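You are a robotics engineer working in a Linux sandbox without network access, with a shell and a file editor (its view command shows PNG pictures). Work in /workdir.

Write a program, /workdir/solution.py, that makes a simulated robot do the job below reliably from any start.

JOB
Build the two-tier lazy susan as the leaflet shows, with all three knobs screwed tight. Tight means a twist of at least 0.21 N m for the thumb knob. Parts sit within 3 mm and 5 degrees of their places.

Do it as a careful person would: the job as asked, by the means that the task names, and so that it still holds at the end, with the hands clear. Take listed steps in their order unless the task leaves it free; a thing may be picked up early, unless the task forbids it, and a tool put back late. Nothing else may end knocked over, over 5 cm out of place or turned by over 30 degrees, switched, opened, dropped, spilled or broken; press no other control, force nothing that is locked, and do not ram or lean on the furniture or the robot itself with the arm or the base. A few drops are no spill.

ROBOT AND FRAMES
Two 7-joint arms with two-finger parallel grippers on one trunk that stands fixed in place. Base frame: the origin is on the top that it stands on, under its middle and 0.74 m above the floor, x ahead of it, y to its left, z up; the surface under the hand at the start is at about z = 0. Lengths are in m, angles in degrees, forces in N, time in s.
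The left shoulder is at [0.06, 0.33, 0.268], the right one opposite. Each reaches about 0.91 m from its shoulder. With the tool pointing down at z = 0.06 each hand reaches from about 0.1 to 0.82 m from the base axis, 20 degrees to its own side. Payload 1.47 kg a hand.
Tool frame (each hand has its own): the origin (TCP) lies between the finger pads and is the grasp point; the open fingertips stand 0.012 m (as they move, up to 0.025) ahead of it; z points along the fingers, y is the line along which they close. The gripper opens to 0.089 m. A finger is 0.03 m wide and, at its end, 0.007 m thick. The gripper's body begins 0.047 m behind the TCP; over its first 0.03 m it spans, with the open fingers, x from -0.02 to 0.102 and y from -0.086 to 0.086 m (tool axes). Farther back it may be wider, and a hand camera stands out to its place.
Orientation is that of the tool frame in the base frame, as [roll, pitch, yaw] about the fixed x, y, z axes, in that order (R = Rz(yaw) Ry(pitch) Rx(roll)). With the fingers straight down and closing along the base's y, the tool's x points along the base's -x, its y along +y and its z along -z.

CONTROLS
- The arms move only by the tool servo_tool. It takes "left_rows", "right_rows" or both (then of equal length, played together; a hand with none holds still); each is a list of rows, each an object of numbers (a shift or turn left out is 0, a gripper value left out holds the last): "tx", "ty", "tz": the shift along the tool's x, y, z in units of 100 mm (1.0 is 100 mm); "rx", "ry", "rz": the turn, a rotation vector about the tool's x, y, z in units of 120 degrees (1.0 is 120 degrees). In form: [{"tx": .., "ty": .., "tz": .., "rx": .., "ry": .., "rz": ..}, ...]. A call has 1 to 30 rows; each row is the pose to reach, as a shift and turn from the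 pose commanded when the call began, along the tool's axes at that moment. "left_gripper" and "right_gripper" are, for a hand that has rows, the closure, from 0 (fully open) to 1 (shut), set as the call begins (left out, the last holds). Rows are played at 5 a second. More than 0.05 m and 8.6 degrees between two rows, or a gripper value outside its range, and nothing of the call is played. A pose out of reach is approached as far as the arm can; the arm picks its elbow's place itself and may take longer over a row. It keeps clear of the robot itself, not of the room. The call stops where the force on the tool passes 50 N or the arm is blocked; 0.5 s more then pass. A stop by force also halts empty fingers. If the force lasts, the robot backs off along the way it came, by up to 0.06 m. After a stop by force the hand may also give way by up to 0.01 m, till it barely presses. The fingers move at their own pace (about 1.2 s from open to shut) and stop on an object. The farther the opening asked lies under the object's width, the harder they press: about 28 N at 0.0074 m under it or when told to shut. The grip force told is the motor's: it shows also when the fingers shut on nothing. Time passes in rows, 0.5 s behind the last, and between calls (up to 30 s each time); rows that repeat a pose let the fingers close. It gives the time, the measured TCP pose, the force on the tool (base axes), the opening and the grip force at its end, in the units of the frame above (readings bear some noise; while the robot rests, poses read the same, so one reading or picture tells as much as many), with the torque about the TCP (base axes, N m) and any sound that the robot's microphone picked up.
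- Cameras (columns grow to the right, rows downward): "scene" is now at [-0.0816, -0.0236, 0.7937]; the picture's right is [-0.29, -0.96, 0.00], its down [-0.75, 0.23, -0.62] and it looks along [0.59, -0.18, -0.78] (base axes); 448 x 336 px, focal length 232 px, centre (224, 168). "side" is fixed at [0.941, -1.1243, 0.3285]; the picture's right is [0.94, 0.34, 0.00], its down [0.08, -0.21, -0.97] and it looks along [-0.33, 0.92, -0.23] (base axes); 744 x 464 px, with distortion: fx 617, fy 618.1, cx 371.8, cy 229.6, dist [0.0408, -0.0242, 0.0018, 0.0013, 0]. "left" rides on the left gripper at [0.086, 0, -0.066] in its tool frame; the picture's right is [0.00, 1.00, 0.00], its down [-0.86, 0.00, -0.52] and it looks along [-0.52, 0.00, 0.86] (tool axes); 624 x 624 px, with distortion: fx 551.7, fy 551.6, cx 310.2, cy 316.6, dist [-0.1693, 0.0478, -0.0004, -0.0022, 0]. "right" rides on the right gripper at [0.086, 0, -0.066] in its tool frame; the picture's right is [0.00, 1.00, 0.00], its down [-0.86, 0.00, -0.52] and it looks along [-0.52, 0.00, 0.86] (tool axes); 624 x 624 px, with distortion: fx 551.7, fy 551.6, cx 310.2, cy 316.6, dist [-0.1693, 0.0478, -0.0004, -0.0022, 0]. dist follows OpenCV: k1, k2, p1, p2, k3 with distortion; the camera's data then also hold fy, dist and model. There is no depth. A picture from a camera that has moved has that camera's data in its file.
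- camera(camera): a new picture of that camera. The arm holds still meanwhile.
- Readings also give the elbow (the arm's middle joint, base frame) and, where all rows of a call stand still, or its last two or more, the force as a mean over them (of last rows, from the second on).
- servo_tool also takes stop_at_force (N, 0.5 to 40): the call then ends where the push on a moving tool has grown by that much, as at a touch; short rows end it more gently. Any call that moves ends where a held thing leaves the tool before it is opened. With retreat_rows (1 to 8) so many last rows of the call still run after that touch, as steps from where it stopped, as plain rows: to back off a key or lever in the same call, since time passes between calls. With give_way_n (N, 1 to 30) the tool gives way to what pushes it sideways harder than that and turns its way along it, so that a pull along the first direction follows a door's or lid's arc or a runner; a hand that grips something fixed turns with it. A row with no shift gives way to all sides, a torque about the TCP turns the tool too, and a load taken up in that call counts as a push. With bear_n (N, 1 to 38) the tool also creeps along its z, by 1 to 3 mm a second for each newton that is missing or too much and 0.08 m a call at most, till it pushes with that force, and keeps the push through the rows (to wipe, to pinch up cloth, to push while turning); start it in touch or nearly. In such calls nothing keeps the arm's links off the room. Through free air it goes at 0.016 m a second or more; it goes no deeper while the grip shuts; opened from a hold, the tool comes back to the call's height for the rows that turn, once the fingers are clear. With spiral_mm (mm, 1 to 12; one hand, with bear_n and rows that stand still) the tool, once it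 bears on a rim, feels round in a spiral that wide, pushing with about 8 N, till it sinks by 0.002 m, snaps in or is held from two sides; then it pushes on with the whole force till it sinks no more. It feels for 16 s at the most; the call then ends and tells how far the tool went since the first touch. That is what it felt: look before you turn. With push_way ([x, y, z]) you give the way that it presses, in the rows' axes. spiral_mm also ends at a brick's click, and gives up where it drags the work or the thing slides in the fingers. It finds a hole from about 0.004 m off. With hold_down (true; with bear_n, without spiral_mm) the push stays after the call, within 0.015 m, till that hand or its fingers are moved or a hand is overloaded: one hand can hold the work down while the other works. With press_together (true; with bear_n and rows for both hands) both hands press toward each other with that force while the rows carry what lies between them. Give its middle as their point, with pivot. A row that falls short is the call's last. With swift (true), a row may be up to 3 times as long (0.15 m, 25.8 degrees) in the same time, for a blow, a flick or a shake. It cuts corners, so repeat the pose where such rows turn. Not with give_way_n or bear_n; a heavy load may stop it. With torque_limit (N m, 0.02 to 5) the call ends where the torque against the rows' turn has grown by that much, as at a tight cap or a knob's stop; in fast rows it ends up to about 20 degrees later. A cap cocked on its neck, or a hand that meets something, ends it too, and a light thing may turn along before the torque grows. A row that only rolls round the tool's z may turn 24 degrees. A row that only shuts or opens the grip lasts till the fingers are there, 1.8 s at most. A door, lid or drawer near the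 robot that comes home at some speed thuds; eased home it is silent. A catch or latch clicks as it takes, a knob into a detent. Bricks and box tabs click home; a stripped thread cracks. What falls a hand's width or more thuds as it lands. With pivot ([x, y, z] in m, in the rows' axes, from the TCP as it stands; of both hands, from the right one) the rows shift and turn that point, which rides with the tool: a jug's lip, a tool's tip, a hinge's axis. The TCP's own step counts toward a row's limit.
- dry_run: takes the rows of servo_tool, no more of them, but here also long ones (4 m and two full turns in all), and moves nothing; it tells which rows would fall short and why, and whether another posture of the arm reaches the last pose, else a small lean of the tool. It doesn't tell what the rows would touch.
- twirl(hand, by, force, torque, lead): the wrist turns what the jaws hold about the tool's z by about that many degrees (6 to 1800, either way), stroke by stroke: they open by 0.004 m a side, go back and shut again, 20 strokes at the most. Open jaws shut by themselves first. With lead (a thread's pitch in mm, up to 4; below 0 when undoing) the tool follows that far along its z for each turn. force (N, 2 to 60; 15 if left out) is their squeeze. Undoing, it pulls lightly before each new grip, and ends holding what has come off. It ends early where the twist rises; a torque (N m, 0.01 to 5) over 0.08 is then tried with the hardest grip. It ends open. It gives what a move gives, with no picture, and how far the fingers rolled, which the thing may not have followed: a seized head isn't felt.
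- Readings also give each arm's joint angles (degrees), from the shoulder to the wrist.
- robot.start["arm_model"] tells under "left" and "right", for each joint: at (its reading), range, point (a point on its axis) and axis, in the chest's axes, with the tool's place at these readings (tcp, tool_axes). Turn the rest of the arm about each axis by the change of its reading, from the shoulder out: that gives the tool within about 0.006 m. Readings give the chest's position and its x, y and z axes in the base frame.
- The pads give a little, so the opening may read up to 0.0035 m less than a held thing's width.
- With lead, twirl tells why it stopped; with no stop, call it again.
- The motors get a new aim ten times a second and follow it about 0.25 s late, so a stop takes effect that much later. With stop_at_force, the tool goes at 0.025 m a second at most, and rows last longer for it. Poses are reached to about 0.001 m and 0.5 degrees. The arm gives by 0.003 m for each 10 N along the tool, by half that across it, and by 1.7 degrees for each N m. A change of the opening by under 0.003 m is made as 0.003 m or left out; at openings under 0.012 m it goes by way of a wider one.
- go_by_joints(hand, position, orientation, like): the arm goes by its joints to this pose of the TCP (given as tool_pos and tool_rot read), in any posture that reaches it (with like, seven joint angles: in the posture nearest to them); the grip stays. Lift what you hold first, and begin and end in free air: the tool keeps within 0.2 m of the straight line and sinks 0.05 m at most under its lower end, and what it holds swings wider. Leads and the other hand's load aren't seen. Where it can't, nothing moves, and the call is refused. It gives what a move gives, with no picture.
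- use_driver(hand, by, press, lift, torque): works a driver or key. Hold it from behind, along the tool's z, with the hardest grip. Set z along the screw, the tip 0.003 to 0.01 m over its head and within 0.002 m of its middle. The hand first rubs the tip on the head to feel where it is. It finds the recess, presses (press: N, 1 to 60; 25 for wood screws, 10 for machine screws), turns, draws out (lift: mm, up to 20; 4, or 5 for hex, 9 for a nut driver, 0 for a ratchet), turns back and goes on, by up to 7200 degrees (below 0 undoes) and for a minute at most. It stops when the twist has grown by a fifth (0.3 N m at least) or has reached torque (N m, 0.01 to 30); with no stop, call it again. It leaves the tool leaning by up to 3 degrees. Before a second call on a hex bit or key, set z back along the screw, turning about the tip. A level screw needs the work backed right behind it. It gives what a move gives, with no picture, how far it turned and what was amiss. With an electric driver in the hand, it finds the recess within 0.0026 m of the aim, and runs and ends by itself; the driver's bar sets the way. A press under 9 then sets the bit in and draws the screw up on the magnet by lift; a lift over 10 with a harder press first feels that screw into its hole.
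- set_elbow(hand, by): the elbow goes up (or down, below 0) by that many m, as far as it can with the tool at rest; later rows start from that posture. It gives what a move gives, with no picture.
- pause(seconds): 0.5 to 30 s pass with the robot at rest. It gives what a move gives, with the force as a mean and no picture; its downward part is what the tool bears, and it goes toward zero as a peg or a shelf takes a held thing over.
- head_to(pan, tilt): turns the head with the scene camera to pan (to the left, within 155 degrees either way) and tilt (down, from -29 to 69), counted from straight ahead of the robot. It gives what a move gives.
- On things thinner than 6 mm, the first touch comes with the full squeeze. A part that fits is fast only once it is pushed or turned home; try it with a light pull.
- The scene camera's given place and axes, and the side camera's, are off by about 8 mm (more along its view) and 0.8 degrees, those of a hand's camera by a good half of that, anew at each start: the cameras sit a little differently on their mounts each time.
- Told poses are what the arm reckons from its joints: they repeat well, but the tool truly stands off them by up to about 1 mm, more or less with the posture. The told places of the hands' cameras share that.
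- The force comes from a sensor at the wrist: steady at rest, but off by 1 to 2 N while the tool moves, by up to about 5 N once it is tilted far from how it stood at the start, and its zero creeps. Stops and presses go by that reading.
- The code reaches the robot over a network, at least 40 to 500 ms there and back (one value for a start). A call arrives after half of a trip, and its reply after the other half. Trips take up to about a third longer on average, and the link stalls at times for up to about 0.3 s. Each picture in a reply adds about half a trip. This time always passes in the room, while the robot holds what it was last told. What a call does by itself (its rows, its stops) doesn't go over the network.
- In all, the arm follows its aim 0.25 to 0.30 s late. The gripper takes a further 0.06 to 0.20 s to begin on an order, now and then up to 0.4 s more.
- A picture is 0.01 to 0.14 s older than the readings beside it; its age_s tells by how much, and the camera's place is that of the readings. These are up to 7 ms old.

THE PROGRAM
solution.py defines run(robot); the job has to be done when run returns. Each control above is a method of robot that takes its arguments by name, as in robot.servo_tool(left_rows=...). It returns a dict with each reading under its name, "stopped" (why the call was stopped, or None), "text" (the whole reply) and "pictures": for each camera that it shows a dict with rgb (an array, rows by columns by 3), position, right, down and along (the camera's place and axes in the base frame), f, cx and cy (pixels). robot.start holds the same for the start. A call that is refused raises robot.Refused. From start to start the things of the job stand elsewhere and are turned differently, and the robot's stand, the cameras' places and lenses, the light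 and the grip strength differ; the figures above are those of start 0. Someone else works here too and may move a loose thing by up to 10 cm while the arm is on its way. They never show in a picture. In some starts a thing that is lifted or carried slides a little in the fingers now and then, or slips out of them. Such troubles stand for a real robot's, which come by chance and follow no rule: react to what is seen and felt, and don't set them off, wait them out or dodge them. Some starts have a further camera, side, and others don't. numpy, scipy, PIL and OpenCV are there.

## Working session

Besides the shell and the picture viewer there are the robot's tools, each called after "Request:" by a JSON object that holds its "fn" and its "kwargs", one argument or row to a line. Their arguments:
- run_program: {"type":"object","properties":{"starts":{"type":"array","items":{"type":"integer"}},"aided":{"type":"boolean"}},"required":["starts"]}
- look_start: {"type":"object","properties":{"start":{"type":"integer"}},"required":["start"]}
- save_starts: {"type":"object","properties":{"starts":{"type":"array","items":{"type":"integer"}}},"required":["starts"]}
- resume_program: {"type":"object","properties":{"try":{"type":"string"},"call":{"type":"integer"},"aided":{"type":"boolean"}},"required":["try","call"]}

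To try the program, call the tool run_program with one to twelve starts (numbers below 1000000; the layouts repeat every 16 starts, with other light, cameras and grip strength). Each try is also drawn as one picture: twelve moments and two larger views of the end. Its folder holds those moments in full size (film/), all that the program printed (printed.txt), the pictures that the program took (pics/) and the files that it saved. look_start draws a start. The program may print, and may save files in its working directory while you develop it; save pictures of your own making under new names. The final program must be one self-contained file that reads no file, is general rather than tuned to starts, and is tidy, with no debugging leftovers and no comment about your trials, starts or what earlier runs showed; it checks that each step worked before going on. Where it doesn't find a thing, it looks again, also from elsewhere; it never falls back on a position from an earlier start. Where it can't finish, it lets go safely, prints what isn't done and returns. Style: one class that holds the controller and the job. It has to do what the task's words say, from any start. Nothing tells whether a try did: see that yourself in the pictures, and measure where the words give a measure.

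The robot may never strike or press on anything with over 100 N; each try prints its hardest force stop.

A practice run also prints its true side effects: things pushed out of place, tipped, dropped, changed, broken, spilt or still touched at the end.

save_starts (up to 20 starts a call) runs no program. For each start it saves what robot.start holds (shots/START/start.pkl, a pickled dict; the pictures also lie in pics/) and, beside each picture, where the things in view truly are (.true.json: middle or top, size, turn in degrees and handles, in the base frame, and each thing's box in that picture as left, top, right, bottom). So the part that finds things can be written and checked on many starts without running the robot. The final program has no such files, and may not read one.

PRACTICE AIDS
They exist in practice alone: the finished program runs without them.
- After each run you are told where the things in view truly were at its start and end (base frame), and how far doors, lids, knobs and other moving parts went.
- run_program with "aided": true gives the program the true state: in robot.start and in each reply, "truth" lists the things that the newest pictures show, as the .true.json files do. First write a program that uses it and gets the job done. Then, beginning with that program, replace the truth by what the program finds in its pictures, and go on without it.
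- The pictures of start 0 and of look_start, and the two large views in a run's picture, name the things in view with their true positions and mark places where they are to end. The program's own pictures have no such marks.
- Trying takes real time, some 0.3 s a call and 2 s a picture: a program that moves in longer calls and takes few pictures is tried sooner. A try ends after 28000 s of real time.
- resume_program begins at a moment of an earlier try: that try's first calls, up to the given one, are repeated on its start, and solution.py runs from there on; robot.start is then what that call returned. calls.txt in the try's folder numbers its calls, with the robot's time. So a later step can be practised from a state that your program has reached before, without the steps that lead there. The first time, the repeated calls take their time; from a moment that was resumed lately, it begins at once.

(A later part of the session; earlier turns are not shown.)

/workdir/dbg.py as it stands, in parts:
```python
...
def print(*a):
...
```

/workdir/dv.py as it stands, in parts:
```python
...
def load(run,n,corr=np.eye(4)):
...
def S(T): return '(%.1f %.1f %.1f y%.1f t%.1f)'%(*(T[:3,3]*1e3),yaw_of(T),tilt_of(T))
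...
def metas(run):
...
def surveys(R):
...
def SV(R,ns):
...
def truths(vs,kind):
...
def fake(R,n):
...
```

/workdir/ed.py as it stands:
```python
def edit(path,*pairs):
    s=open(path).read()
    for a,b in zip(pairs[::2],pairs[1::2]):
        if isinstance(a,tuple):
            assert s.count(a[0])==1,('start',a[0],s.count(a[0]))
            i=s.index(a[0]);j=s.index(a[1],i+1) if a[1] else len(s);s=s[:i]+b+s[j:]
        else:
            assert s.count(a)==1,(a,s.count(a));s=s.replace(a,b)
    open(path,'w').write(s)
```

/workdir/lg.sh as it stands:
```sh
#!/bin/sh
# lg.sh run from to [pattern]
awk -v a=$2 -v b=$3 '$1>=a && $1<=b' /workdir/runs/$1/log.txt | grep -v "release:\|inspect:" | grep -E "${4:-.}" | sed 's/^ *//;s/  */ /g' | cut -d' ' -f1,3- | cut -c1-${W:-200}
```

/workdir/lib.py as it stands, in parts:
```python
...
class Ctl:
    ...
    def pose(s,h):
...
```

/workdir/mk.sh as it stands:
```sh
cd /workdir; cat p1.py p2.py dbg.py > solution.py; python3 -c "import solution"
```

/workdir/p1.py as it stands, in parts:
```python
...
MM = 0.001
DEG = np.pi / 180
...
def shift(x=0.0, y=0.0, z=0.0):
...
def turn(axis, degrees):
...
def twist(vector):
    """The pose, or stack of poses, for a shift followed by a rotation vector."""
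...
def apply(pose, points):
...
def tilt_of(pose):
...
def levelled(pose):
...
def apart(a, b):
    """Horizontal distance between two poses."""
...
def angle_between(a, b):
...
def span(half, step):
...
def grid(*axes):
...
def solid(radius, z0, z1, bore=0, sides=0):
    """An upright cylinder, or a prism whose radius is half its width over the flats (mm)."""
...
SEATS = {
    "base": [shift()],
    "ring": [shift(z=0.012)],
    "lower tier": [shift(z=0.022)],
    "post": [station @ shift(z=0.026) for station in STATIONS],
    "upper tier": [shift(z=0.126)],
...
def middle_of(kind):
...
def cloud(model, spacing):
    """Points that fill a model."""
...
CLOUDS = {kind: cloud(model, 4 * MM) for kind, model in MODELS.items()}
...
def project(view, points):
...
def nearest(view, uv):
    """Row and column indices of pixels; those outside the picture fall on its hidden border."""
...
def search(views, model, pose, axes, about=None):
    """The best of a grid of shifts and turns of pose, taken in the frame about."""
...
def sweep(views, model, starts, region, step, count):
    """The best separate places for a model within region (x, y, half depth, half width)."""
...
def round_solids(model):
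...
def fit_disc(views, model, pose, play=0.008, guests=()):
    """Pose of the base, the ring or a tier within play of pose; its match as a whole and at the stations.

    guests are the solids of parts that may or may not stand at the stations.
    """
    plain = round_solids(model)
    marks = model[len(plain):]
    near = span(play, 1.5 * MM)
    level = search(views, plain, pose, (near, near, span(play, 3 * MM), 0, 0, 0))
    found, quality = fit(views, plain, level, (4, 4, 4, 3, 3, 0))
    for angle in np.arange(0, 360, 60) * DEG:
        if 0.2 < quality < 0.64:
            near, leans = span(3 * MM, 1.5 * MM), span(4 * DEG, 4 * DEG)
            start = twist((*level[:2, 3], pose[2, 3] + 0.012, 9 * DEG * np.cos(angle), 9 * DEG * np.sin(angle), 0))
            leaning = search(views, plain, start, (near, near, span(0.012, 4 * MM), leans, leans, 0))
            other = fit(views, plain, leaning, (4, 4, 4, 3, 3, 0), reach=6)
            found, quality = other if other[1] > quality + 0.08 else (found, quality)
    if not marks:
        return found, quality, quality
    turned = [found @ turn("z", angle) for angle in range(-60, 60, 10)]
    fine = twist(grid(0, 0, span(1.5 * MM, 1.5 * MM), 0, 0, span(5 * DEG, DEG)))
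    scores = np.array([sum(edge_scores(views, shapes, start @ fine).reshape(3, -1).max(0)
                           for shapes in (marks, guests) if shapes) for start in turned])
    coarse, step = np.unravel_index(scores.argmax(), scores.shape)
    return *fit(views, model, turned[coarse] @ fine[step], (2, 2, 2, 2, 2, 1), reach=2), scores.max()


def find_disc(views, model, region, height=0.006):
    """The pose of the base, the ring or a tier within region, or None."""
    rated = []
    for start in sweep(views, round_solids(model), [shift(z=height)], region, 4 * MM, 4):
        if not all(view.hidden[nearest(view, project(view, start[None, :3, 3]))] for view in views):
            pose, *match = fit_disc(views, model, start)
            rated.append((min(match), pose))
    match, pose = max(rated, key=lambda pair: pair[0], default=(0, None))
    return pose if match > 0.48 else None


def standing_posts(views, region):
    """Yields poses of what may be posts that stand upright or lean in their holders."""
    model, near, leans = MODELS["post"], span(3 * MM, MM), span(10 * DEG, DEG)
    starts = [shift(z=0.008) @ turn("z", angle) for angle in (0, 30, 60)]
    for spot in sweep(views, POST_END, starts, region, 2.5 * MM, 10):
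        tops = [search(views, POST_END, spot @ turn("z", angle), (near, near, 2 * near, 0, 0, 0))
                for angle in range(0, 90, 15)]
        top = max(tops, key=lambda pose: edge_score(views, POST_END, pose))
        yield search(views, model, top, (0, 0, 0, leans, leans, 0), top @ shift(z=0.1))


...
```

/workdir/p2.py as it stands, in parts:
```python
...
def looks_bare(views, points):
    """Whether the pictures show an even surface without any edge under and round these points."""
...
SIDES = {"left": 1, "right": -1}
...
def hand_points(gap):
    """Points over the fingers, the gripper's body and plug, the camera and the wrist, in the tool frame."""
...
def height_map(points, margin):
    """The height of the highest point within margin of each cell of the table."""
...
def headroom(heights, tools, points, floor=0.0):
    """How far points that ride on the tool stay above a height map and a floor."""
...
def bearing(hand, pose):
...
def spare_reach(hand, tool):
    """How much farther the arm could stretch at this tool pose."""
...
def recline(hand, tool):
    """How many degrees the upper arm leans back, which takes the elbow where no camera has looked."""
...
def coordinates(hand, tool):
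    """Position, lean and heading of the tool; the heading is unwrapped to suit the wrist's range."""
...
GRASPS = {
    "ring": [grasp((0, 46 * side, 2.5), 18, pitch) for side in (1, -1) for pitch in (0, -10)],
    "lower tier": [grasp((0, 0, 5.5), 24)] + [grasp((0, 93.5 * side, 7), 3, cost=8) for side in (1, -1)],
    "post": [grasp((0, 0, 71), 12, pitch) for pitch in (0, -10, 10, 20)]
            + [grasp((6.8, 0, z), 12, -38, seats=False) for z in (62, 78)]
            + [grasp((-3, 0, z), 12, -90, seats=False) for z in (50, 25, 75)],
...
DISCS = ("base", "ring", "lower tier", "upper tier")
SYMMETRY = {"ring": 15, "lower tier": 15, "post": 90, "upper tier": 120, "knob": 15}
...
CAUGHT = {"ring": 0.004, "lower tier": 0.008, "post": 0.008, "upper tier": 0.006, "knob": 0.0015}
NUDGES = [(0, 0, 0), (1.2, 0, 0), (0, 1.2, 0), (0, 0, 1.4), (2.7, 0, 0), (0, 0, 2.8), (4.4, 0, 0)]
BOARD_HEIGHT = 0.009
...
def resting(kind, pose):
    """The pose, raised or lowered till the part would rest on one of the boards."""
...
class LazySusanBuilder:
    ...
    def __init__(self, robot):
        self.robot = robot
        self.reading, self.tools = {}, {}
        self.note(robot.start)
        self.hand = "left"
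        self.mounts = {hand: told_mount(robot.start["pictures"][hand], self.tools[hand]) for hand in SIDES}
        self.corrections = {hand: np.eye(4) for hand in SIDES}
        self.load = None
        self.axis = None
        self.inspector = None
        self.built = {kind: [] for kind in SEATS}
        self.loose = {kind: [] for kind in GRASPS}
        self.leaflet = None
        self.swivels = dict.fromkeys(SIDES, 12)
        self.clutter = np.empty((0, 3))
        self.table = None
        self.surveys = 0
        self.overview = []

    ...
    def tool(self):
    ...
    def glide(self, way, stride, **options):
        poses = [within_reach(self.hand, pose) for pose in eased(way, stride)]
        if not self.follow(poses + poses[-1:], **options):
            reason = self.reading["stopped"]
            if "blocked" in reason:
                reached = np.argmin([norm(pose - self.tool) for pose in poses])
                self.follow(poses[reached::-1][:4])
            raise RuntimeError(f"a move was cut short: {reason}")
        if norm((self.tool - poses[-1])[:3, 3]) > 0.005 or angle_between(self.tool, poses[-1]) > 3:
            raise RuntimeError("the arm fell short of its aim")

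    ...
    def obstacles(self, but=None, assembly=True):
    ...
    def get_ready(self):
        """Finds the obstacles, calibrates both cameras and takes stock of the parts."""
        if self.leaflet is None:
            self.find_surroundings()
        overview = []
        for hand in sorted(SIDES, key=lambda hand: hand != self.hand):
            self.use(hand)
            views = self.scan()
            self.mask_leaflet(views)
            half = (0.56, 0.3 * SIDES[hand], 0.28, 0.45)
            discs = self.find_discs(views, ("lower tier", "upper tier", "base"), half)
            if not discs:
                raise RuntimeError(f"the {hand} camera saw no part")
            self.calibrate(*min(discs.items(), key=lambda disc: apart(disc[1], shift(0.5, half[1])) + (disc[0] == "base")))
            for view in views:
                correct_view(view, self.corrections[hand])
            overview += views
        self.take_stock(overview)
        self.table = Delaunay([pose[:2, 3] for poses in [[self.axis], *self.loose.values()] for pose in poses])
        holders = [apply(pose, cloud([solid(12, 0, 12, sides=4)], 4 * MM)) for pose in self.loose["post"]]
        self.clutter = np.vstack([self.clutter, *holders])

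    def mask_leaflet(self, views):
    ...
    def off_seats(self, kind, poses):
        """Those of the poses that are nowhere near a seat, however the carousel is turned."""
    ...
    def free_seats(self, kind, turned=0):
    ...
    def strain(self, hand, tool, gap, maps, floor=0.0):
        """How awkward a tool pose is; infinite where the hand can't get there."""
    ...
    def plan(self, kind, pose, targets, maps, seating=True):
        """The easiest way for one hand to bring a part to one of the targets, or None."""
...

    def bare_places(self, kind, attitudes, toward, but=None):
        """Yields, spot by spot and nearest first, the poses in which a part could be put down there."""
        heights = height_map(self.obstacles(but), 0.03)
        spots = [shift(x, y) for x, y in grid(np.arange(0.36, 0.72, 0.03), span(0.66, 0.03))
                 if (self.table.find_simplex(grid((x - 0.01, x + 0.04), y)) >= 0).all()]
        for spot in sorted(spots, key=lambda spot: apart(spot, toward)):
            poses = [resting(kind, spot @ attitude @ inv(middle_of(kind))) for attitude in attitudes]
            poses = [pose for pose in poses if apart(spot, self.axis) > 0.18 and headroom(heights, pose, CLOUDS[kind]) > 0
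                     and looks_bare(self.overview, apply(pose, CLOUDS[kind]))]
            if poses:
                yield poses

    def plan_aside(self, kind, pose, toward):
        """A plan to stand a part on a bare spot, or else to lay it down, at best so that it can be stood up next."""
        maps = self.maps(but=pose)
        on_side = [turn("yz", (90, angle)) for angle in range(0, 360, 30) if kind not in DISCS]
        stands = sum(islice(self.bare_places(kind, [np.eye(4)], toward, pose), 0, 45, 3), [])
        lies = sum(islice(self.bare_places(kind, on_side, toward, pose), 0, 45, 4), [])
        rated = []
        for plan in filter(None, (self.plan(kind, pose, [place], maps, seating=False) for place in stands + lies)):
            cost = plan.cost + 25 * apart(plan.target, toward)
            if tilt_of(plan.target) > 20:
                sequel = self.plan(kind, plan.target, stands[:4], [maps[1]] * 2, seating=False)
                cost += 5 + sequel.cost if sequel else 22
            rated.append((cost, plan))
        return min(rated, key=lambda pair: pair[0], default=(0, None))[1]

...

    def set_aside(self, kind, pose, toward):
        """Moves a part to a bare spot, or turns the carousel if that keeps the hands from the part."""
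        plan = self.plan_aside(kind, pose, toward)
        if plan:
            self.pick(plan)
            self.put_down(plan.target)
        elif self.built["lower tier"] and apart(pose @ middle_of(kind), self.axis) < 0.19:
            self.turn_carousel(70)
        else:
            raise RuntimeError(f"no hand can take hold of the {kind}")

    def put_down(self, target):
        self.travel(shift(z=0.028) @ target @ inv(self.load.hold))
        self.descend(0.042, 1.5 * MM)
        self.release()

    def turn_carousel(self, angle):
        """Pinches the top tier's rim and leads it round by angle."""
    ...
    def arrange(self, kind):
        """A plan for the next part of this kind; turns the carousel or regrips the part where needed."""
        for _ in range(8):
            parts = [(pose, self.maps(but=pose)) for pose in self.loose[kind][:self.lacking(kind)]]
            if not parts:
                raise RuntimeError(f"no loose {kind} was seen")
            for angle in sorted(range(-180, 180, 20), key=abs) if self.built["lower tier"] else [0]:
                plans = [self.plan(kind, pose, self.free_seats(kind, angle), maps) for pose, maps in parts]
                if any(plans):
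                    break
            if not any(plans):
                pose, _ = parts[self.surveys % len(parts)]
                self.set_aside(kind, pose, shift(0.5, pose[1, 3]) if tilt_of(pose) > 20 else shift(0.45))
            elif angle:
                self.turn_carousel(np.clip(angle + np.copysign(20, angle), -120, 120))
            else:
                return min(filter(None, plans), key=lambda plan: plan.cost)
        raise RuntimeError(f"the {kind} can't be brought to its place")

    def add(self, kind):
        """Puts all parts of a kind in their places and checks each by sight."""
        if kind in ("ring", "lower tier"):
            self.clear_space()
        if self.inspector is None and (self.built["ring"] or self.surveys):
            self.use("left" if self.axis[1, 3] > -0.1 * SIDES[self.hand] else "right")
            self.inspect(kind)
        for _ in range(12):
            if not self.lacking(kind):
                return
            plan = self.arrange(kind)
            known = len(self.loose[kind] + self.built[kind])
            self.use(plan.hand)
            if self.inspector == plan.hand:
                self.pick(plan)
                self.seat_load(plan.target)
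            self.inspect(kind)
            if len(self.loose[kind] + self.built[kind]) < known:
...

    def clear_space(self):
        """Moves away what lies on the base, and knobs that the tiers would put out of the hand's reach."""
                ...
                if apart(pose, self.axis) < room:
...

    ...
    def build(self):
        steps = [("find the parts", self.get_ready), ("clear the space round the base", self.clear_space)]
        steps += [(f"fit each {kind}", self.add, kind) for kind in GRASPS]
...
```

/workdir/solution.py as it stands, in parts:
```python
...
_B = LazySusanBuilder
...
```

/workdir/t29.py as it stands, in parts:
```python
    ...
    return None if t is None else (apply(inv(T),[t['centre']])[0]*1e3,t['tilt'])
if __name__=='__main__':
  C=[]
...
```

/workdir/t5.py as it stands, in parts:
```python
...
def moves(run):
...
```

```bash
cd /workdir && cat >> dv.py <<'E'
def full(R,n):
    "builder state at picture n, with the table and the last survey before it"
    B=fake(R,n);m0=next(m for m in metas(R).values() if m['axis'] is not None)
    B.table=Delaunay([p[:2,3] for ps in [[m0['axis']],*m0['loose'].values()] for p in ps])
    B.clutter=np.vstack([B.clutter]+[apply(p,cloud([solid(12,0,12,sides=4)],4*MM)) for p in m0['loose']['post']])
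    B.overview=SV(R,[s for s in surveys(R) if s[-1]<=n][-1]);B.mask_leaflet(B.overview);return B
E
cat > t42.py <<'E'
from dv import *
R='019_start38';B=full(R,111);pose=B.loose['ring'][0];print(S(pose),S(B.axis))
pl=list(B.bare_places('ring',[np.eye(4)],pose,pose));print(len(pl),[S(p[0]) for p in pl[:5]])
maps=B.maps(but=pose)
for hand in SIDES:
  for way in GRASPS['ring']:
    fl=apply(pose,CLOUDS['ring'])[:,2].min()
    print(hand,np.array([B.strain(hand,pose@turn('z',a)@way.tool,way.width+.016,maps,fl) for a in range(0,360,30)]))
print(B.plan('ring',pose,B.free_seats('ring'),maps) is not None)
E
python3 t42.py
```

```text
(566.0 70.6 16.6 y-0.0 t2.6) (566.6 80.9 0.3 y0.0 t0.0)
0 []
left [2.58 2.74 3.01 1.53  inf  inf  inf 1.79 1.1  0.61 2.52 2.52]
left [3.1  3.16 3.36 1.86  inf  inf  inf  inf 1.78 1.3  3.18 3.12]
left [0.62 0.79 1.02 1.44 4.28  inf  inf 3.9  3.11 0.56 0.47 0.51]
left [ inf 1.21 1.37 1.77 4.66  inf  inf 4.54 3.79 1.25 1.14  inf]
right [2.69 2.48 2.35 0.45 1.   1.68 2.46  inf  inf 2.03 4.11 3.29]
right [8.22 3.95 2.7  0.78 1.38  inf  inf  inf  inf 2.36 5.24 8.02]
right [0.65 0.47 0.38 0.85 3.85 3.96 4.29  inf  inf 1.79 1.29 0.92]
right [ inf 1.81 4.93 5.53 4.52 4.08 4.84  inf  inf 2.48 1.95  inf]
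True
```

```bash
cd /workdir; cat > t43.py <<'E'
from dv import *
import re
for f in sorted(glob.glob('runs/01[2-9]*/moves.txt')+glob.glob('runs/0[2-9]*/moves.txt')):
    R=f.split('/')[1]
    for l in open(f):
        if 'left the tool' in l:
            n=int(l.split()[0]);M=metas(R)
            log=[x for x in open(f'runs/{R}/log.txt') if x.split()[0].isdigit() and int(x.split()[0])<=n and 'pick:' in x][-1]
            kind=next(k for k in GRASPS if ' %s at'%k in log)
            a,b=re.findall(r'(?:at|->) \((\S+ \S+ \S+)',log)
            sv=[s for s in surveys(R) if s[0]>n][:1]
            T=truths([SimpleNamespace(m=M[k]) for k in sv[0]],kind) if sv else []
            T0=truths([SimpleNamespace(m=M[k]) for k in surveys(R)[0]],kind)
            T=[t for t in T if all(norm(t[:2]-u[:2])>3 for u in T0)]
            print(R,n,kind,'|',a,'->',b,'|',re.search(r' n\d+',l).group(0),re.search(r'row \d+',l).group(0),re.search(r'pos \[.*?\]',l).group(0),[t.round().astype(int).tolist() for t in T],'OK' if 'is built' in open(f'runs/{R}/printed.txt').read() else 'FAIL')
E
python3 t43.py; ls runs | grep -c "^01[2-9]"; W=250 ./lg.sh 019_start55 240 256; awk '$1>=250 && $1<=254' runs/019_start55/moves.txt | cut -c1-330
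```

```text
012_start4 71 ring | 623.9 189.3 10.2 -> 552.0 -54.2 11.7 |  n15 row 8 pos [0.564, 0.0262, 0.0762] [[610, 80, -1, 79, 4]] FAIL
012_start4 197 post | 642.5 -347.8 11.5 -> 616.1 -36.3 27.9 |  n23 row 9 pos [0.6368, -0.2681, 0.2328] [[507, -6, 26, 135, 0], [635, -276, 9, 97, 9], [607, -272, 9, -145, 90]] FAIL
013_start0 154 lower tier | 464.3 -531.0 9.3 -> 538.6 -164.9 21.6 |  n21 row 16 pos [0.52, -0.248, 0.0869] [[514, -276, 6, -36, 5]] OK
013_start10 216 upper tier | 415.7 206.1 10.8 -> 497.0 -88.4 126.9 |  n18 row 8 pos [0.3749, 0.1362, 0.1294] [[428, 143, 9, -10, 0]] OK
013_start4 180 post | 642.9 -348.0 10.0 -> 535.9 -116.4 27.2 |  n16 row 7 pos [0.604, -0.2655, 0.1553] [[616, -35, 26, 106, 0], [505, -7, 26, 136, 0], [772, -481, -740, 90, 90]] FAIL
016_start11 134 post | 717.8 -352.0 11.2 -> 582.7 -151.5 27.3 |  n18 row 7 pos [0.6276, -0.326, 0.1558] [[591, -340, 9, 108, 90]] OK
016_start6 108 lower tier | 516.5 -234.3 9.4 -> 566.6 81.5 21.1 |  n18 row 8 pos [0.536, -0.1126, 0.0771] [[529, -143, 9, 121, 0]] OK
017_start17 74 ring | 659.6 422.9 10.5 -> 520.3 244.7 10.0 |  n1 row 1 pos [0.661, 0.3771, 0.043] [] OK
017_start18 108 lower tier | 547.9 -408.6 8.9 -> 530.3 -66.8 20.6 |  n19 row 12 pos [0.5364, -0.1932, 0.0812] [[537, -228, 8, -150, 1]] FAIL
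017_start18 209 post | 719.7 -300.6 7.7 -> 490.0 -119.0 26.1 |  n9 row 9 pos [0.7191, -0.3011, 0.1339] [[505, -6, 26, 112, 0]] FAIL
017_start26 221 upper tier | 413.8 205.1 11.7 -> 497.7 -88.1 127.0 |  n9 row 9 pos [0.4593, 0.1242, 0.0678] [] OK
017_start29 351 upper tier | 483.3 301.6 10.6 -> 493.4 -20.2 126.8 |  n23 row 10 pos [0.4366, 0.1889, 0.1504] [[513, 208, 1, 30, 11]] FAIL
017_start8 79 ring | 560.4 223.9 10.0 -> 433.6 20.4 11.5 |  n16 row 10 pos [0.4578, 0.0624, 0.0715] [[505, 129, -2, 81, 6]] OK
017_start8 287 knob | 605.5 315.8 10.3 -> 401.2 -36.1 136.7 |  n27 row 26 pos [0.4031, -0.0337, 0.2084] [[434, 4, 122, -80, 71]] OK
018_start18 129 lower tier | 547.5 -408.3 9.3 -> 530.2 -67.2 21.5 |  n20 row 9 pos [0.5393, -0.2596, 0.0847] [[539, -289, 2, -160, 11]] OK
018_start29 79 ring | 610.4 174.7 10.3 -> 492.7 -18.7 14.5 |  n15 row 5 pos [0.5499, 0.0803, 0.0733] [[590, 140, 9, 87, 0]] FAIL
018_start38 156 post | 669.7 -172.9 11.3 -> 502.9 65.5 28.0 |  n20 row 13 pos [0.5648, -0.0235, 0.1724] [[522, -36, 0, 71, 90], [613, 35, 26, 135, 0]] FAIL
019_start29 82 ring | 609.6 174.8 9.5 -> 492.3 -19.4 13.7 |  n15 row 8 pos [0.5243, 0.0338, 0.0699] [[570, 83, -2, 75, 7]] OK
019_start29 397 knob | 503.2 287.4 21.6 -> 510.0 300.0 9.0 |  n26 row 19 pos [0.5266, 0.3048, 0.0801] [[510, 44, 136, -160, 0], [497, 310, 9, 9, 180], [428, -36, 136, 179, 0]] OK
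019_start38 80 ring | 624.6 283.8 10.7 -> 566.6 80.9 15.3 |  n15 row 14 pos [0.5788, 0.1257, 0.0688] [[566, 71, 12, 91, 3]] FAIL
019_start61 173 post | 634.7 -275.7 9.8 -> 429.0 -36.9 27.1 |  n20 row 11 pos [0.5252, -0.1487, 0.1582] [[596, -114, 0, -148, 90], [539, -66, 26, 135, 0]] OK
62
240 held_pose [v240] upper tier (-0.1 93.3 32.1 y75.0 t178.4) => (-0.3 92.8 32.8 y75.1 t178.2) world (416.3 -44.5 160.0 y-76.5 t0.1)T<416.0 -45.0 158.0 y-46.0 t0> 
240 sight_seat v240 => (0.0 0.0 0.0 y0.0 t0.0) 
242 held_pose [v240 v242] upper tier (-0.1 93.3 32.1 y75.0 t178.4) => (-0.2 92.7 32.8 y75.0 t178.1) world (416.4 -45.3 146.6 y-76.4 t0.3)T<416.0 -45.0 145.0 y-46.0 t0> 
242 sight_seat v242 => (0.0 0.0 0.0 y0.0 t0.0) 
244 steady_force => [ 0. 0. -1.4] 
245 lower_load (415.7 -45.0 127.2 y-76.5 t0.0) 0.019 => True 
252 refit [v250 v252] upper tier (415.7 -45.0 127.2 y43.5 t0.0) 0.009 [ ] => (416.3 -44.1 127.5 y43.9 t0.1) T<416.0 -45.0 126.0 y-46.0 t0> 
252 inspect => None axis (416.3 -44.1 1.2 y43.9 t0.0) built [(0.0 0.0 126.0 y0.0 t0.0)] 
252 add: knob
253 PRINT Setback: the arm fell short of its aim
253 let_go:
255 survey:
 251  536.6 servo r n19  pos [0.4185, -0.0459, 0.2157] rot [179.5, -15.1, -5.7] F [0.0, 0.1, -0.2] M [0.0, -0.01, -0.02] gap 0.0889 gf 0.0 j [35, -8, 8, 131, -14, 48, 57]  
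 253  541.1 servo r n16  pos [0.537, -0.5014, 0.3166] rot [-179.6, 0.1, -19.7] F [-0.2, 0.1, 0.0] M [-0.01, -0.02, -0.01] gap 0.0889 gf 0.0 j [11, 6, -33, 96, 4, 79, -3]  
 254  541.9 servo r n1 {'_gripper': 0.0} pos [0.5369, -0.5014, 0.3168] rot [-179.6, 0.1, -19.7] F [-0.2, 0.1, 0.0] M [-0.01, -0.02, -0.01] gap 0.0889 gf 0.0 j [11, 6, -33, 96, 4, 79, -3]  
```

```bash
cd /workdir && python3 - <<'E'
from ed import edit
edit('p2.py',
'''        if norm((self.tool - poses[-1])[:3, 3]) > 0.005 or angle_between(self.tool, poses[-1]) > 3:
''','''        slack = 0.005 + 0.012 * norm((way[-1] - way[0])[:3])
        if norm((self.tool - poses[-1])[:3, 3]) > slack or angle_between(self.tool, poses[-1]) > 3:
''',
'''        self.table = None
''','''        self.table = None
        self.homes = {}
''',
'''        holders = [apply(pose''','''        self.homes = {kind: levelled(pose) for kind in DISCS[1:] for pose in self.loose[kind]}
        holders = [apply(pose''',
'''        heights = height_map(self.obstacles(but), 0.03)
''','''        if kind in self.homes and attitudes and headroom(self.maps(but)[0], self.homes[kind], CLOUDS[kind]) > 0:
            yield [self.homes[kind]]
        heights = height_map(self.obstacles(but), 0.03)
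''')
edit('dv.py',"    B.overview=SV(","    B.homes={k:levelled(p) for k in DISCS[1:] for p in m0['loose'][k]}\n    B.overview=SV(")
E
cat > t44.py <<'E'
from dv import *
import sys,copy
from multiprocessing import Pool
cv2.setNumThreads(1)
class Sim(LazySusanBuilder):
    def use(s,h): s.hand=h
    def pick(s,p): s.ev.append('pick'+p.hand[0]);s.loose[p.kind]=[o for o in s.loose[p.kind] if o is not p.pose];s.k=p.kind
    def put_down(s,t): s.ev.append('down%d'%tilt_of(t));s.loose[s.k].insert(0,t)
    def seat_load(s,t): s.ev.append('seat');s.built[s.k]=s.built[s.k]+[min(SEATS[s.k],key=lambda q:apart(s.axis@q,t))]
    def inspect(s,k): s.inspector=s.hand
    def travel(s,*a): pass
    def move(s,*a): pass
    def grip(s,*a): pass
    def descend(s,*a): return False
    def glide(s,*a,**k): s.ev.append('turn')
def settle(kind,H,x,y,rng):
    c=CLOUDS[kind];com={'ring':.005,'lower tier':.006,'upper tier':.003,'post':.052,'knob':.019}[kind];best=None
    yaw=rng.uniform(0,360)
    if kind in DISCS: atts=[twist((0,0,0,a,b,0))@turn('z',yaw) for a in span(24*DEG,2*DEG) for b in span(24*DEG,2*DEG)];c=c[c[:,2]<.003]
    elif kind=='post': atts=[turn('yz',(a,yaw)) for a in range(56,125,2)]
    else: atts=[turn('yz',(rng.choice([0,82,82,82,180,180]),yaw))]
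    P=shift(x,y)@np.array(atts)@shift(z=-com);h=-headroom(H,P,c)
    return shift(z=h.min())@P[h.argmin()]
def case(a):
    R,kind,N=a;B0=full(R,next(n for n,m in metas(R).items() if m['axis'] is not None));del B0.grip;B0.__class__=Sim;out=[]
    rng=np.random.default_rng(int(R.split('start')[1]))
    boards=[t for v in B0.overview for t in v.m['truth'] if 'board' in t['name']];boards={t['name']:t for t in boards}.values()
    bp=np.vstack([apply(shift(*t['centre'][:2])@turn('z',t['yaw']),grid(span(t['size'][0]/2,2*MM),span(t['size'][1]/2,2*MM),.009)) for t in boards])
    for i in range(N):
        B=copy.copy(B0);B.loose={k:list(v) for k,v in B0.loose.items()};B.built=dict(B0.built);B.ev=[];B.inspector=None;B.tools={h:np.eye(4) for h in SIDES};B.surveys=1
        B.axis=B.axis@turn('z',rng.uniform(0,120))
        for k in GRASPS:
            if k==kind: break
            B.loose[k]=[];B.built[k]=SEATS[k]
        rng.shuffle(B.loose[kind]);nb=rng.integers(len(SEATS[kind]));B.built[kind]=SEATS[kind][:nb];B.loose[kind]=B.loose[kind][nb:]
        if not B.loose[kind]: continue
        src=B.loose[kind].pop();u=rng.uniform(0.05,1);x,y=src[:2,3]*(1-u)+u*B.free_seats(kind)[0][:2,3]+rng.normal(0,.008 if kind in DISCS else .025,2)
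        pose=settle(kind,height_map(np.vstack([B.obstacles(),bp]),2*MM),x,y,rng);B.loose[kind].append(pose)
        try:
            B.add(kind);r='ok'
        except RuntimeError as e: r=str(e)
        out.append((R,kind,i,S(pose),'d%.0f'%(apart(pose@middle_of(kind),B.axis)*1e3),' '.join(B.ev),r))
    return out
RS=['019_start%d'%s for s in (29,38,39,32,36,63,50,60,51)]+['018_start%d'%s for s in (17,26,37)]+['017_start24','016_start9','016_start11','016_start14']
if __name__=='__main__':
    kinds=sys.argv[2:];N=int(sys.argv[1])
    with Pool() as p: res=sum(p.map(case,[(R,k,N) for k in kinds for R in RS],1),[])
    for k in kinds:
        r=[x for x in res if x[1]==k];bad=[x for x in r if x[-1]!='ok'];print(k,len(bad),'of',len(r))
        for x in bad[:14]: print('  ',x[0],*x[2:6],x[6][:16])
E
nproc; python3 -c "
from dv import *
print([t for t in metas('019_start38')[25]['truth'] if 'board' in t['name']])"; export OMP_NUM_THREADS=1 OPENBLAS_NUM_THREADS=1; time timeout 560 python3 t44.py 8 ring "lower tier" "upper tier"
```

```text
2
[{'name': 'upper tier board', 'centre': [0.538, 0.37, 0.005], 'size': [0.29, 0.29, 0.009], 'yaw': 90.0, 'tilt': 0, 'foot_top_z': [0.0, 0.009]}, {'name': 'lower tier board', 'centre': [0.559, -0.215, 0.011], 'size': [0.29, 0.29, 0.021], 'yaw': 89.0, 'tilt': 0, 'foot_top_z': [0.0, 0.021]}]
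ring 3 of 128
   019_start50 2 (603.1 52.8 21.0 y41.6 t23.3) d142  no hand can take
   019_start50 4 (621.3 53.9 16.4 y83.6 t18.9) d153  no hand can take
   019_start50 5 (595.6 45.7 21.1 y172.9 t24.1) d131  no hand can take
lower tier 2 of 128
   019_start50 4 (549.6 -274.3 9.0 y84.9 t0.0) d208  no hand can take
   019_start50 7 (558.5 -336.3 9.0 y162.5 t0.0) d270  no hand can take
upper tier 0 of 128
real	2m9.265s
user	4m8.356s
sys	0m5.316s
```

```bash
cd /workdir && cat > t45.py <<'E'
from t44 import *
def why(B,hand,tool,gap,maps,floor):
    if -tool[2,2]<np.cos(58*DEG) or abs(tool[2,1])>.45: return 'A'
    lean=np.arccos(min(-tool[2,2],1));spare=min(spare_reach(hand,shift(z=z)@tool) for z in (0,.05))-.03*lean**2
    if spare<.001: return 'R%.0f'%(spare*1e3)
    if recline(hand,shift(z=.06)@tool)>36: return 'B'
    roll=abs(coordinates(hand,tool)[5]-bearing(hand,tool)*DEG)
    if roll+lean/2>150*DEG: return 'W'
    room=B.room(hand,tool)-.02*lean**2
    if room<0: return 'L%.0f'%(room*1e3)
    t=headroom(maps[0],tool,hand_points(gap),floor)
    if t<-.001: return 'H%.0f'%(t*1e3)
    return 'ok%.0f'%(room*1e3)
def explain(B,kind,pose,step=30,but=None):
    maps=B.maps(but=but);fl=apply(pose,CLOUDS[kind])[:,2].min()
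    for hand in SIDES:
        for i,way in enumerate(GRASPS[kind]):
            print(hand,i,*[why(B,hand,pose@turn('z',a)@way.tool,way.width+.016,maps,fl) for a in range(0,360,max(step,SYMMETRY[kind]))])
if __name__=='__main__':
    R='019_start50';B=full(R,next(n for n,m in metas(R).items() if m['axis'] is not None));print(B.swivels,S(B.leaflet))
    p=B.loose['lower tier'][0];explain(B,'lower tier',p,but=p);explain(B,'lower tier',shift(.5496,-.2743,.009),but=p);explain(B,'lower tier',shift(.5585,-.3363,.009),but=p)
E
python3 t45.py; W=250 ./lg.sh 019_start50 0 600 "pick:"
```

```text
{'left': 0, 'right': 0} (384.1 -201.9 0.0 y-9.3 t0.0)
left 0 R-165 R-165 R-165 R-165 R-165 R-165 R-165 R-165 R-165 R-165 R-165 R-165
left 1 R-73 R-80 R-111 R-157 R-204 R-241 R-258 R-252 R-225 R-183 R-135 R-94
left 2 R-258 R-252 R-225 R-183 R-135 R-94 R-73 R-80 R-111 R-157 R-204 R-241
right 0 ok81 ok81 ok81 ok81 W W ok81 ok81 ok81 ok81 ok81 ok81
right 1 ok86 ok68 ok62 ok74 W W ok63 ok62 ok64 H-34 ok74 ok81
right 2 ok63 ok62 ok64 ok68 ok74 W W ok68 ok62 ok74 ok77 ok69
left 0 R-61 R-61 R-61 R-61 R-61 R-61 R-61 R-61 R-61 R-61 R-61 R-61
left 1 ok9 ok16 ok5 R-6 R-52 R-99 R-136 R-153 R-149 R-123 R-81 R-33
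left 2 R-136 R-153 R-149 R-123 R-81 R-33 ok9 ok16 ok5 R-6 R-52 R-99
right 0 ok81 ok81 ok81 ok81 ok81 ok81 W W ok81 ok81 ok81 ok81
right 1 ok80 ok79 ok61 ok55 ok66 W W ok74 H-23 H-35 H-35 ok73
right 2 ok81 ok74 H-23 H-35 ok67 ok73 W W ok61 ok55 ok66 ok86
left 0 R-115 R-115 R-115 R-115 R-115 R-115 R-115 R-115 R-115 R-115 R-115 R-115
left 1 R-43 R-23 R-31 R-63 R-110 R-156 R-192 R-208 R-202 R-174 R-131 R-83
left 2 R-192 R-208 R-202 R-174 R-131 R-83 R-43 R-23 R-31 R-63 R-110 R-156
right 0 ok80 ok80 ok80 ok80 ok80 W W ok80 ok80 ok80 ok80 ok80
right 1 ok80 ok86 ok70 ok65 ok78 W W ok71 ok65 H-36 H-36 ok73
right 2 ok77 ok71 H-23 H-35 H-23 ok73 W W ok70 ok65 ok78 ok85
60 pick: Plan[0.6 right knob at (557.6 76.8 8.5 y0.0 t0.0) tool (557.6 76.8 42.3 y45.0 t180.0) -> (600.0 -240.0 9.0 y0.0 t0.0) tool (600.0 -240.0 42.8 y45.0 t180.0)]
87 pick: Plan[0.0 left ring at (669.1 140.9 10.0 y0.0 t0.4) tool (680.8 185.4 37.5 y-15.0 t179.6) -> (529.0 -66.6 16.1 y-15.0 t0.0) tool (552.0 -26.8 43.6 y-30.0 t180.0)]
120 pick: Plan[0.2 right lower tier at (546.3 -409.2 9.8 y25.4 t0.5) tool (546.1 -409.0 40.2 y-19.6 t179.5) -> (529.5 -67.5 21.3 y105.0 t0.0) tool (529.5 -67.5 51.7 y60.0 t180.0)]
146 pick: Plan[0.0 right post at (716.5 -365.5 10.1 y-1.9 t0.0) tool (716.5 -365.5 106.1 y-1.9 t180.0) -> (482.5 -113.7 25.3 y44.8 t0.0) tool (482.5 -113.7 121.2 y44.8 t180.0)]
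174 pick: Plan[0.0 right post at (717.7 -300.7 9.4 y-1.2 t0.0) tool (717.7 -300.7 105.3 y-1.2 t180.0) -> (512.7 -3.9 26.7 y14.9 t0.0) tool (512.7 -3.9 122.6 y14.9 t180.0)]
200 pick: Plan[0.2 right post at (714.5 -235.9 10.3 y-2.7 t0.0) tool (714.5 -235.9 106.2 y-2.7 t180.0) -> (593.4 -84.7 26.4 y-15.3 t0.0) tool (593.4 -84.7 122.4 y-15.3 t180.0)]
250 pick: Plan[0.2 left upper tier at (528.6 255.6 10.8 y30.8 t0.3) tool (551.6 346.0 41.2 y-14.2 t179.7) -> (529.4 -66.4 127.9 y-14.1 t0.0) tool (609.6 -18.3 157.8 y-59.1 t180.0)]
276 pick: Plan[0.0 left knob at (692.9 361.8 10.3 y0.0 t0.0) tool (692.9 361.8 44.0 y0.0 t180.0) -> (483.2 -114.2 137.9 y-44.1 t0.0) tool (483.2 -114.2 171.6 y-44.1 t180.0)]
303 pick: Plan[0.0 left knob at (686.7 263.5 10.5 y0.0 t0.0) tool (686.7 263.5 44.3 y0.0 t180.0) -> (511.3 -3.6 138.0 y-29.0 t0.0) tool (511.3 -3.6 171.8 y-29.0 t180.0)]
336 pick: Plan[0.1 right knob at (600.2 -240.4 9.6 y-0.0 t0.0) tool (600.2 -240.4 43.4 y-15.0 t180.0) -> (594.0 -83.7 136.7 y46.4 t0.0) tool (594.0 -83.7 170.4 y31.4 t180.0)]
```

```bash
cd /workdir && export OMP_NUM_THREADS=1 OPENBLAS_NUM_THREADS=1; cat > t46.py <<'E'
from t44 import *
def one(R):
    try: B=full(R,next(n for n,m in metas(R).items() if m['axis'] is not None))
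    except Exception as e: return None
    n=len(list(B.bare_places('knob',[np.eye(4)],B.axis)))
    H=height_map(B.obstacles(),0.03)
    sp=[shift(x,y) for x,y in grid(np.arange(0.36,0.72,0.03),span(0.66,0.03)) if (B.table.find_simplex(grid((x-0.01,x+0.04),y))>=0).all()]
    m=sum(apart(s,B.axis)>.18 and headroom(H,s@shift(z=.009),CLOUDS['knob'])>0 for s in sp)
    return int(R.split('start')[1])%16,R,n,m,'%.0f'%(1e3*min(apart(p,B.axis) for p in B.loose['knob']))
if __name__=='__main__':
    Rs=[f.split('/')[1] for f in glob.glob('runs/01[6-9]*/pics.pkl')]
    with Pool() as p: res=sorted(filter(None,p.map(one,Rs)))
    for l in range(16): print(l,[r[2:] for r in res if r[0]==l])
E
timeout 560 python3 t46.py
```

```text
0 [(26, np.int64(27), '177'), (26, np.int64(27), '180'), (26, np.int64(27), '180')]
1 [(3, np.int64(3), '187'), (2, np.int64(2), '187'), (1, np.int64(1), '189')]
2 [(12, np.int64(16), '147'), (7, np.int64(8), '147'), (8, np.int64(9), '147')]
3 [(7, np.int64(8), '164'), (7, np.int64(7), '162'), (7, np.int64(8), '163')]
4 [(3, np.int64(3), '151'), (3, np.int64(3), '151'), (4, np.int64(4), '152'), (4, np.int64(4), '152'), (3, np.int64(3), '150')]
5 [(8, np.int64(8), '200'), (8, np.int64(8), '200')]
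6 [(3, np.int64(4), '218'), (3, np.int64(4), '218'), (3, np.int64(3), '218')]
7 [(8, np.int64(9), '170'), (8, np.int64(9), '170'), (8, np.int64(9), '168'), (8, np.int64(10), '171'), (7, np.int64(8), '169')]
8 [(18, np.int64(19), '172'), (19, np.int64(20), '173')]
9 [(1, np.int64(1), '186')]
10 [(18, np.int64(30), '116'), (17, np.int64(29), '116'), (18, np.int64(30), '117')]
11 [(5, np.int64(8), '138'), (4, np.int64(7), '140')]
12 [(13, np.int64(13), '151'), (15, np.int64(15), '152'), (13, np.int64(13), '152')]
13 [(16, np.int64(17), '167'), (16, np.int64(17), '167'), (23, np.int64(32), '167'), (16, np.int64(18), '167'), (16, np.int64(17), '168')]
14 [(7, np.int64(7), '205')]
15 [(6, np.int64(6), '177'), (7, np.int64(7), '176')]
```

```bash
cd /workdir && python3 - <<'E'
from ed import edit
edit('p2.py',
('        self.table = Delaunay(','        holders = [apply(pose'),
'''        self.homes = {kind: levelled(pose) for kind in DISCS[1:] for pose in self.loose[kind]}
        ground = [shift(-0.09, y) @ home for home in self.homes.values() for y in (-0.09, 0.09)]
        self.table = Delaunay([pose[:2, 3] for pose in sum(self.loose.values(), [self.axis, *ground])])
''',
('    def bare_places(','        rated = []'),
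'''    def bare_places(self, kind, attitudes, toward, but=None):
        """Poses in which a part could be put down, at up to a dozen spots, nearest first."""
        spots = [shift(x, y) for x, y in grid(np.arange(0.36, 0.72, 0.03), span(0.66, 0.03))
                 if (self.table.find_simplex(grid((x - 0.01, x + 0.04), y)) >= 0).all()]
        spots = sorted((spot for spot in spots if apart(spot, self.axis) > 0.18), key=lambda spot: apart(spot, toward))

        def fitting(spot, heights):
            poses = [resting(kind, spot @ attitude @ inv(middle_of(kind))) for attitude in attitudes]
            return [pose for pose in poses if headroom(heights, pose, CLOUDS[kind]) > 0
                    and looks_bare(self.overview, apply(pose, CLOUDS[kind]))]

        for margin in (0.03, 0.014):
            heights = height_map(self.obstacles(but), margin)
            places = list(islice(filter(None, (fitting(spot, heights) for spot in spots)), 47))
            if len(places) > 5:
                break
        return sum(places[::1 + len(places) // 12], [])

    def plan_aside(self, kind, pose, toward):
        """A plan to stand a part on a bare spot, or else to lay it down, at best so that it can be stood up next."""
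        maps = self.maps(but=pose)
        on_side = [turn("yz", (90, angle)) for angle in range(0, 360, 30) if kind not in DISCS]
        stands, lies = (self.bare_places(kind, attitudes, toward, pose) for attitudes in ([np.eye(4)], on_side))
        if kind in self.homes and headroom(maps[0], self.homes[kind], CLOUDS[kind]) > 0:
            stands.append(self.homes[kind])
''',
'''        if kind in ("ring", "lower tier"):
            self.clear_space()
''','''        self.clear_space(kind)
''',
('    def clear_space(','    # ----'),
'''    def clear_space(self, due):
        """Moves away what lies on the base, and knobs that the tiers would put out of the hand's reach."""
        for kind, room in KEEP_CLEAR.get(due, {}).items():
            for pose in self.off_seats(kind, self.loose[kind][:3]):
                if apart(pose, self.axis) < room:
                    self.set_aside(kind, pose, pose)

''',
('    def set_aside(','    def put_down('),
'''    def set_aside(self, kind, pose, toward):
        """Moves a part to a bare spot; returns False if there is no way to."""
        plan = self.plan_aside(kind, pose, toward)
        if plan:
            self.pick(plan)
            self.put_down(plan.target)
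        return plan is not None

    def regrip(self, kind, pose):
        """Sets an awkward part aside, or turns the carousel if that keeps the hands from the part."""
        if self.set_aside(kind, pose, shift(0.5, pose[1, 3]) if tilt_of(pose) > 20 else shift(0.45)):
            return
        if not self.built["lower tier"] or apart(pose @ middle_of(kind), self.axis) > 0.19:
            raise RuntimeError(f"no hand can take hold of the {kind}")
        self.turn_carousel(70)

''',
'''                pose, _ = parts[self.surveys % len(parts)]
                self.set_aside(kind, pose, shift(0.5, pose[1, 3]) if tilt_of(pose) > 20 else shift(0.45))
''','''                self.regrip(kind, parts[self.surveys % len(parts)][0])
''',
'NUDGES = ','KEEP_CLEAR = {"ring": {"ring": 0.06}, "lower tier": {"lower tier": 0.1, "knob": 0.15}}\nNUDGES = ',
'''[("find the parts", self.get_ready), ("clear the space round the base", self.clear_space)]''','''[("find the parts", self.get_ready)]''')
edit('p1.py',
('    for angle in np.arange(0, 360, 60) * DEG:','            leaning = search('),
'''    for lean in sorted(grid(span(18 * DEG, 9 * DEG), span(18 * DEG, 9 * DEG)), key=norm)[1:21]:
        if 0.15 < quality < 0.64:
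            near, leans = span(4.5 * MM, 1.5 * MM), span(3 * DEG, 3 * DEG)
            start = twist((*level[:2, 3], pose[2, 3] + 0.9 * plain[0].radius * norm(lean), *lean, 0))
''')
edit('dv.py',('    B.table=Delaunay(','    B.clutter=np.vstack'),'',
"    B.overview=SV(","    B.table=Delaunay([p[:2,3] for p in sum(m0['loose'].values(),[m0['axis']]+[shift(-.09,y)@h for h in B.homes.values() for y in (-.09,.09)])])\n    B.overview=SV(")
E
grep -n "bare_places" p2.py; cat t36.py
```

```text
701:    def bare_places(self, kind, attitudes, toward, but=None):
723:        stands, lies = (self.bare_places(kind, attitudes, toward, pose) for attitudes in ([np.eye(4)], on_side))
1043:        for pose, in [] if load.kind in DISCS else self.bare_places(load.kind, [attitude], shift(0.5, load.origin[1, 3])):
# first surveys: discs vs truth
from dv import *
import sys
for d in sorted(glob.glob('runs/'+sys.argv[1])):
    R=d[5:];ss=surveys(R)
    ok=[n for n,m in metas(R).items() if m['axis'] is not None]
    if not ss or not ok: continue
    B=fake(R,min(ok));B.axis=None;B.built={k:[] for k in SEATS};vs=SV(R,[s for s in ss if s[-1]<min(ok)][-1]);B.mask_leaflet(vs);t=time.time()
    D=B.find_discs(vs,["lower tier","upper tier","ring","base"],WORK_AREA)
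    print(R[9:],'%.0fs'%(time.time()-t),*['%.0f/%.0f'%(norm(D[k][:3,3]*1e3-truths(vs,k)[-1][:3]),tilt_of(D[k])) if k in D else 'NONE' for k in DISCS],end=' | ',flush=True)
```

```bash
cd /workdir && python3 - <<'E'
from ed import edit
edit('p2.py','''        for pose, in [] if load.kind in DISCS else self.bare_places(load.kind, [attitude], shift(0.5, load.origin[1, 3])):
''','''        for pose in self.bare_places(load.kind, [attitude] * (load.kind not in DISCS), shift(0.5, load.origin[1, 3])):
''')
E
export OMP_NUM_THREADS=1 OPENBLAS_NUM_THREADS=1; sh mk.sh; (timeout 560 python3 t36.py '019*' > /tmp/a.txt &  timeout 560 python3 t36.py '018*' > /tmp/b.txt; wait); cat /tmp/a.txt; echo; cat /tmp/b.txt
```

```text
29 27s 3/1 1/1 2/0 2/2 | 32 27s 2/1 2/1 2/0 1/2 | 36 48s 3/1 3/2 1/0 3/1 | 38 49s 2/0 2/0 2/0 2/0 | 39 48s 4/1 2/1 4/1 3/1 | 50 47s 1/1 1/0 1/1 2/0 | 51 34s 1/2 3/0 2/0 2/1 | 52 50s 1/1 2/1 2/0 2/0 | 55 47s 1/2 1/0 2/0 1/0 | 60 62s 2/2 2/1 2/1 3/1 | 61 70s 3/2 2/0 2/0 1/0 | 
17 31s 3/1 2/2 2/0 4/1 | 18 21s 1/1 2/1 1/0 2/1 | 19 38s 1/2 1/0 2/0 1/0 | 26 71s 2/1 4/1 1/0 3/1 | 29 35s 1/1 1/0 1/0 2/0 | 32 51s 2/1 2/0 2/0 5/2 | 35 64s 2/1 1/0 2/3 1/0 | 36 55s 2/1 3/1 2/0 2/0 | 37 45s 2/0 2/0 2/0 2/1 | 38 50s 2/0 2/0 3/0 2/0 | 39 86s 3/1 2/0 1/0 2/1 | 
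```

```bash
cd /workdir && python3 - <<'E'
from ed import edit
edit('p1.py',('''    rated = []
    for start in sweep(views, round_solids''','def standing_posts'),
'''    best, found = 0.48, None
    for start in sweep(views, round_solids(model), [shift(z=height)], region, 4 * MM, 4):
        if best < 0.63 and not all(view.hidden[nearest(view, project(view, start[None, :3, 3]))] for view in views):
            pose, *match = fit_disc(views, model, start)
            if min(match) > best:
                best, found = min(match), pose
    return found


''')
E
export OMP_NUM_THREADS=1 OPENBLAS_NUM_THREADS=1; sh mk.sh; nohup python3 t44.py 8 ring "lower tier" post knob > /tmp/t44.txt 2>&1 &
cat > /workdir/stage.py <<'E'


# ================================================================ practice staging: parts are first set down in awkward places
_seat = _B.seat_load
def _staged(self, target):
    kind = self.load.kind
    if not hasattr(self, '_todo'):
        self._rng = np.random.default_rng(int(abs(self.axis[0, 3]) * 1e7))
        self._todo = {k: int(self._rng.integers(len(SEATS[k]))) for k in _STAGE if self._rng.random() < _STAGE[k]}
    if self._todo.get(kind) != len(self.built[kind]):
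        return _seat(self, target)
    del self._todo[kind]
    rng = self._rng
    way = (self.load.origin - self.axis)[:2, 3]; way = way / norm(way)
    far = {'ring': rng.uniform(.03, .13), 'lower tier': rng.uniform(.02, .13), 'post': rng.choice([.093, .09, .096, .07]), 'upper tier': rng.choice([rng.uniform(.01, .03), rng.uniform(.165, .185)]), 'knob': rng.choice([.088, .1, .03])}[kind]
    spot = self.axis[:2, 3] + turn('z', rng.uniform(-20, 20))[:2, :2] @ way * far
    pose = shift(*(spot - target[:2, 3])) @ target
    pose = shift(z=-headroom(height_map(self.obstacles(), 0.002), pose, CLOUDS[kind], 0.009)) @ pose
    self.put_down(pose)
    raise RuntimeError('STAGED %s at %.0f mm' % (kind, far * 1e3))
_B.seat_load = _staged
_STAGE = {'ring': .6, 'lower tier': .7, 'post': .7, 'upper tier': .6, 'knob': .7}
E
cd /workdir; sleep 560; cat /tmp/t44.txt
```

```text
(no output)
```

```bash
cd /workdir; for i in $(seq 56); do pgrep -f t44.py >/dev/null || break; sleep 10; done; cat /tmp/t44.txt
```

```text
(no output)
```

```bash
cd /workdir; ps aux | grep "t44" | grep -v grep | cut -c1-150; cat /tmp/t44.txt
```

```text
(no output)
```

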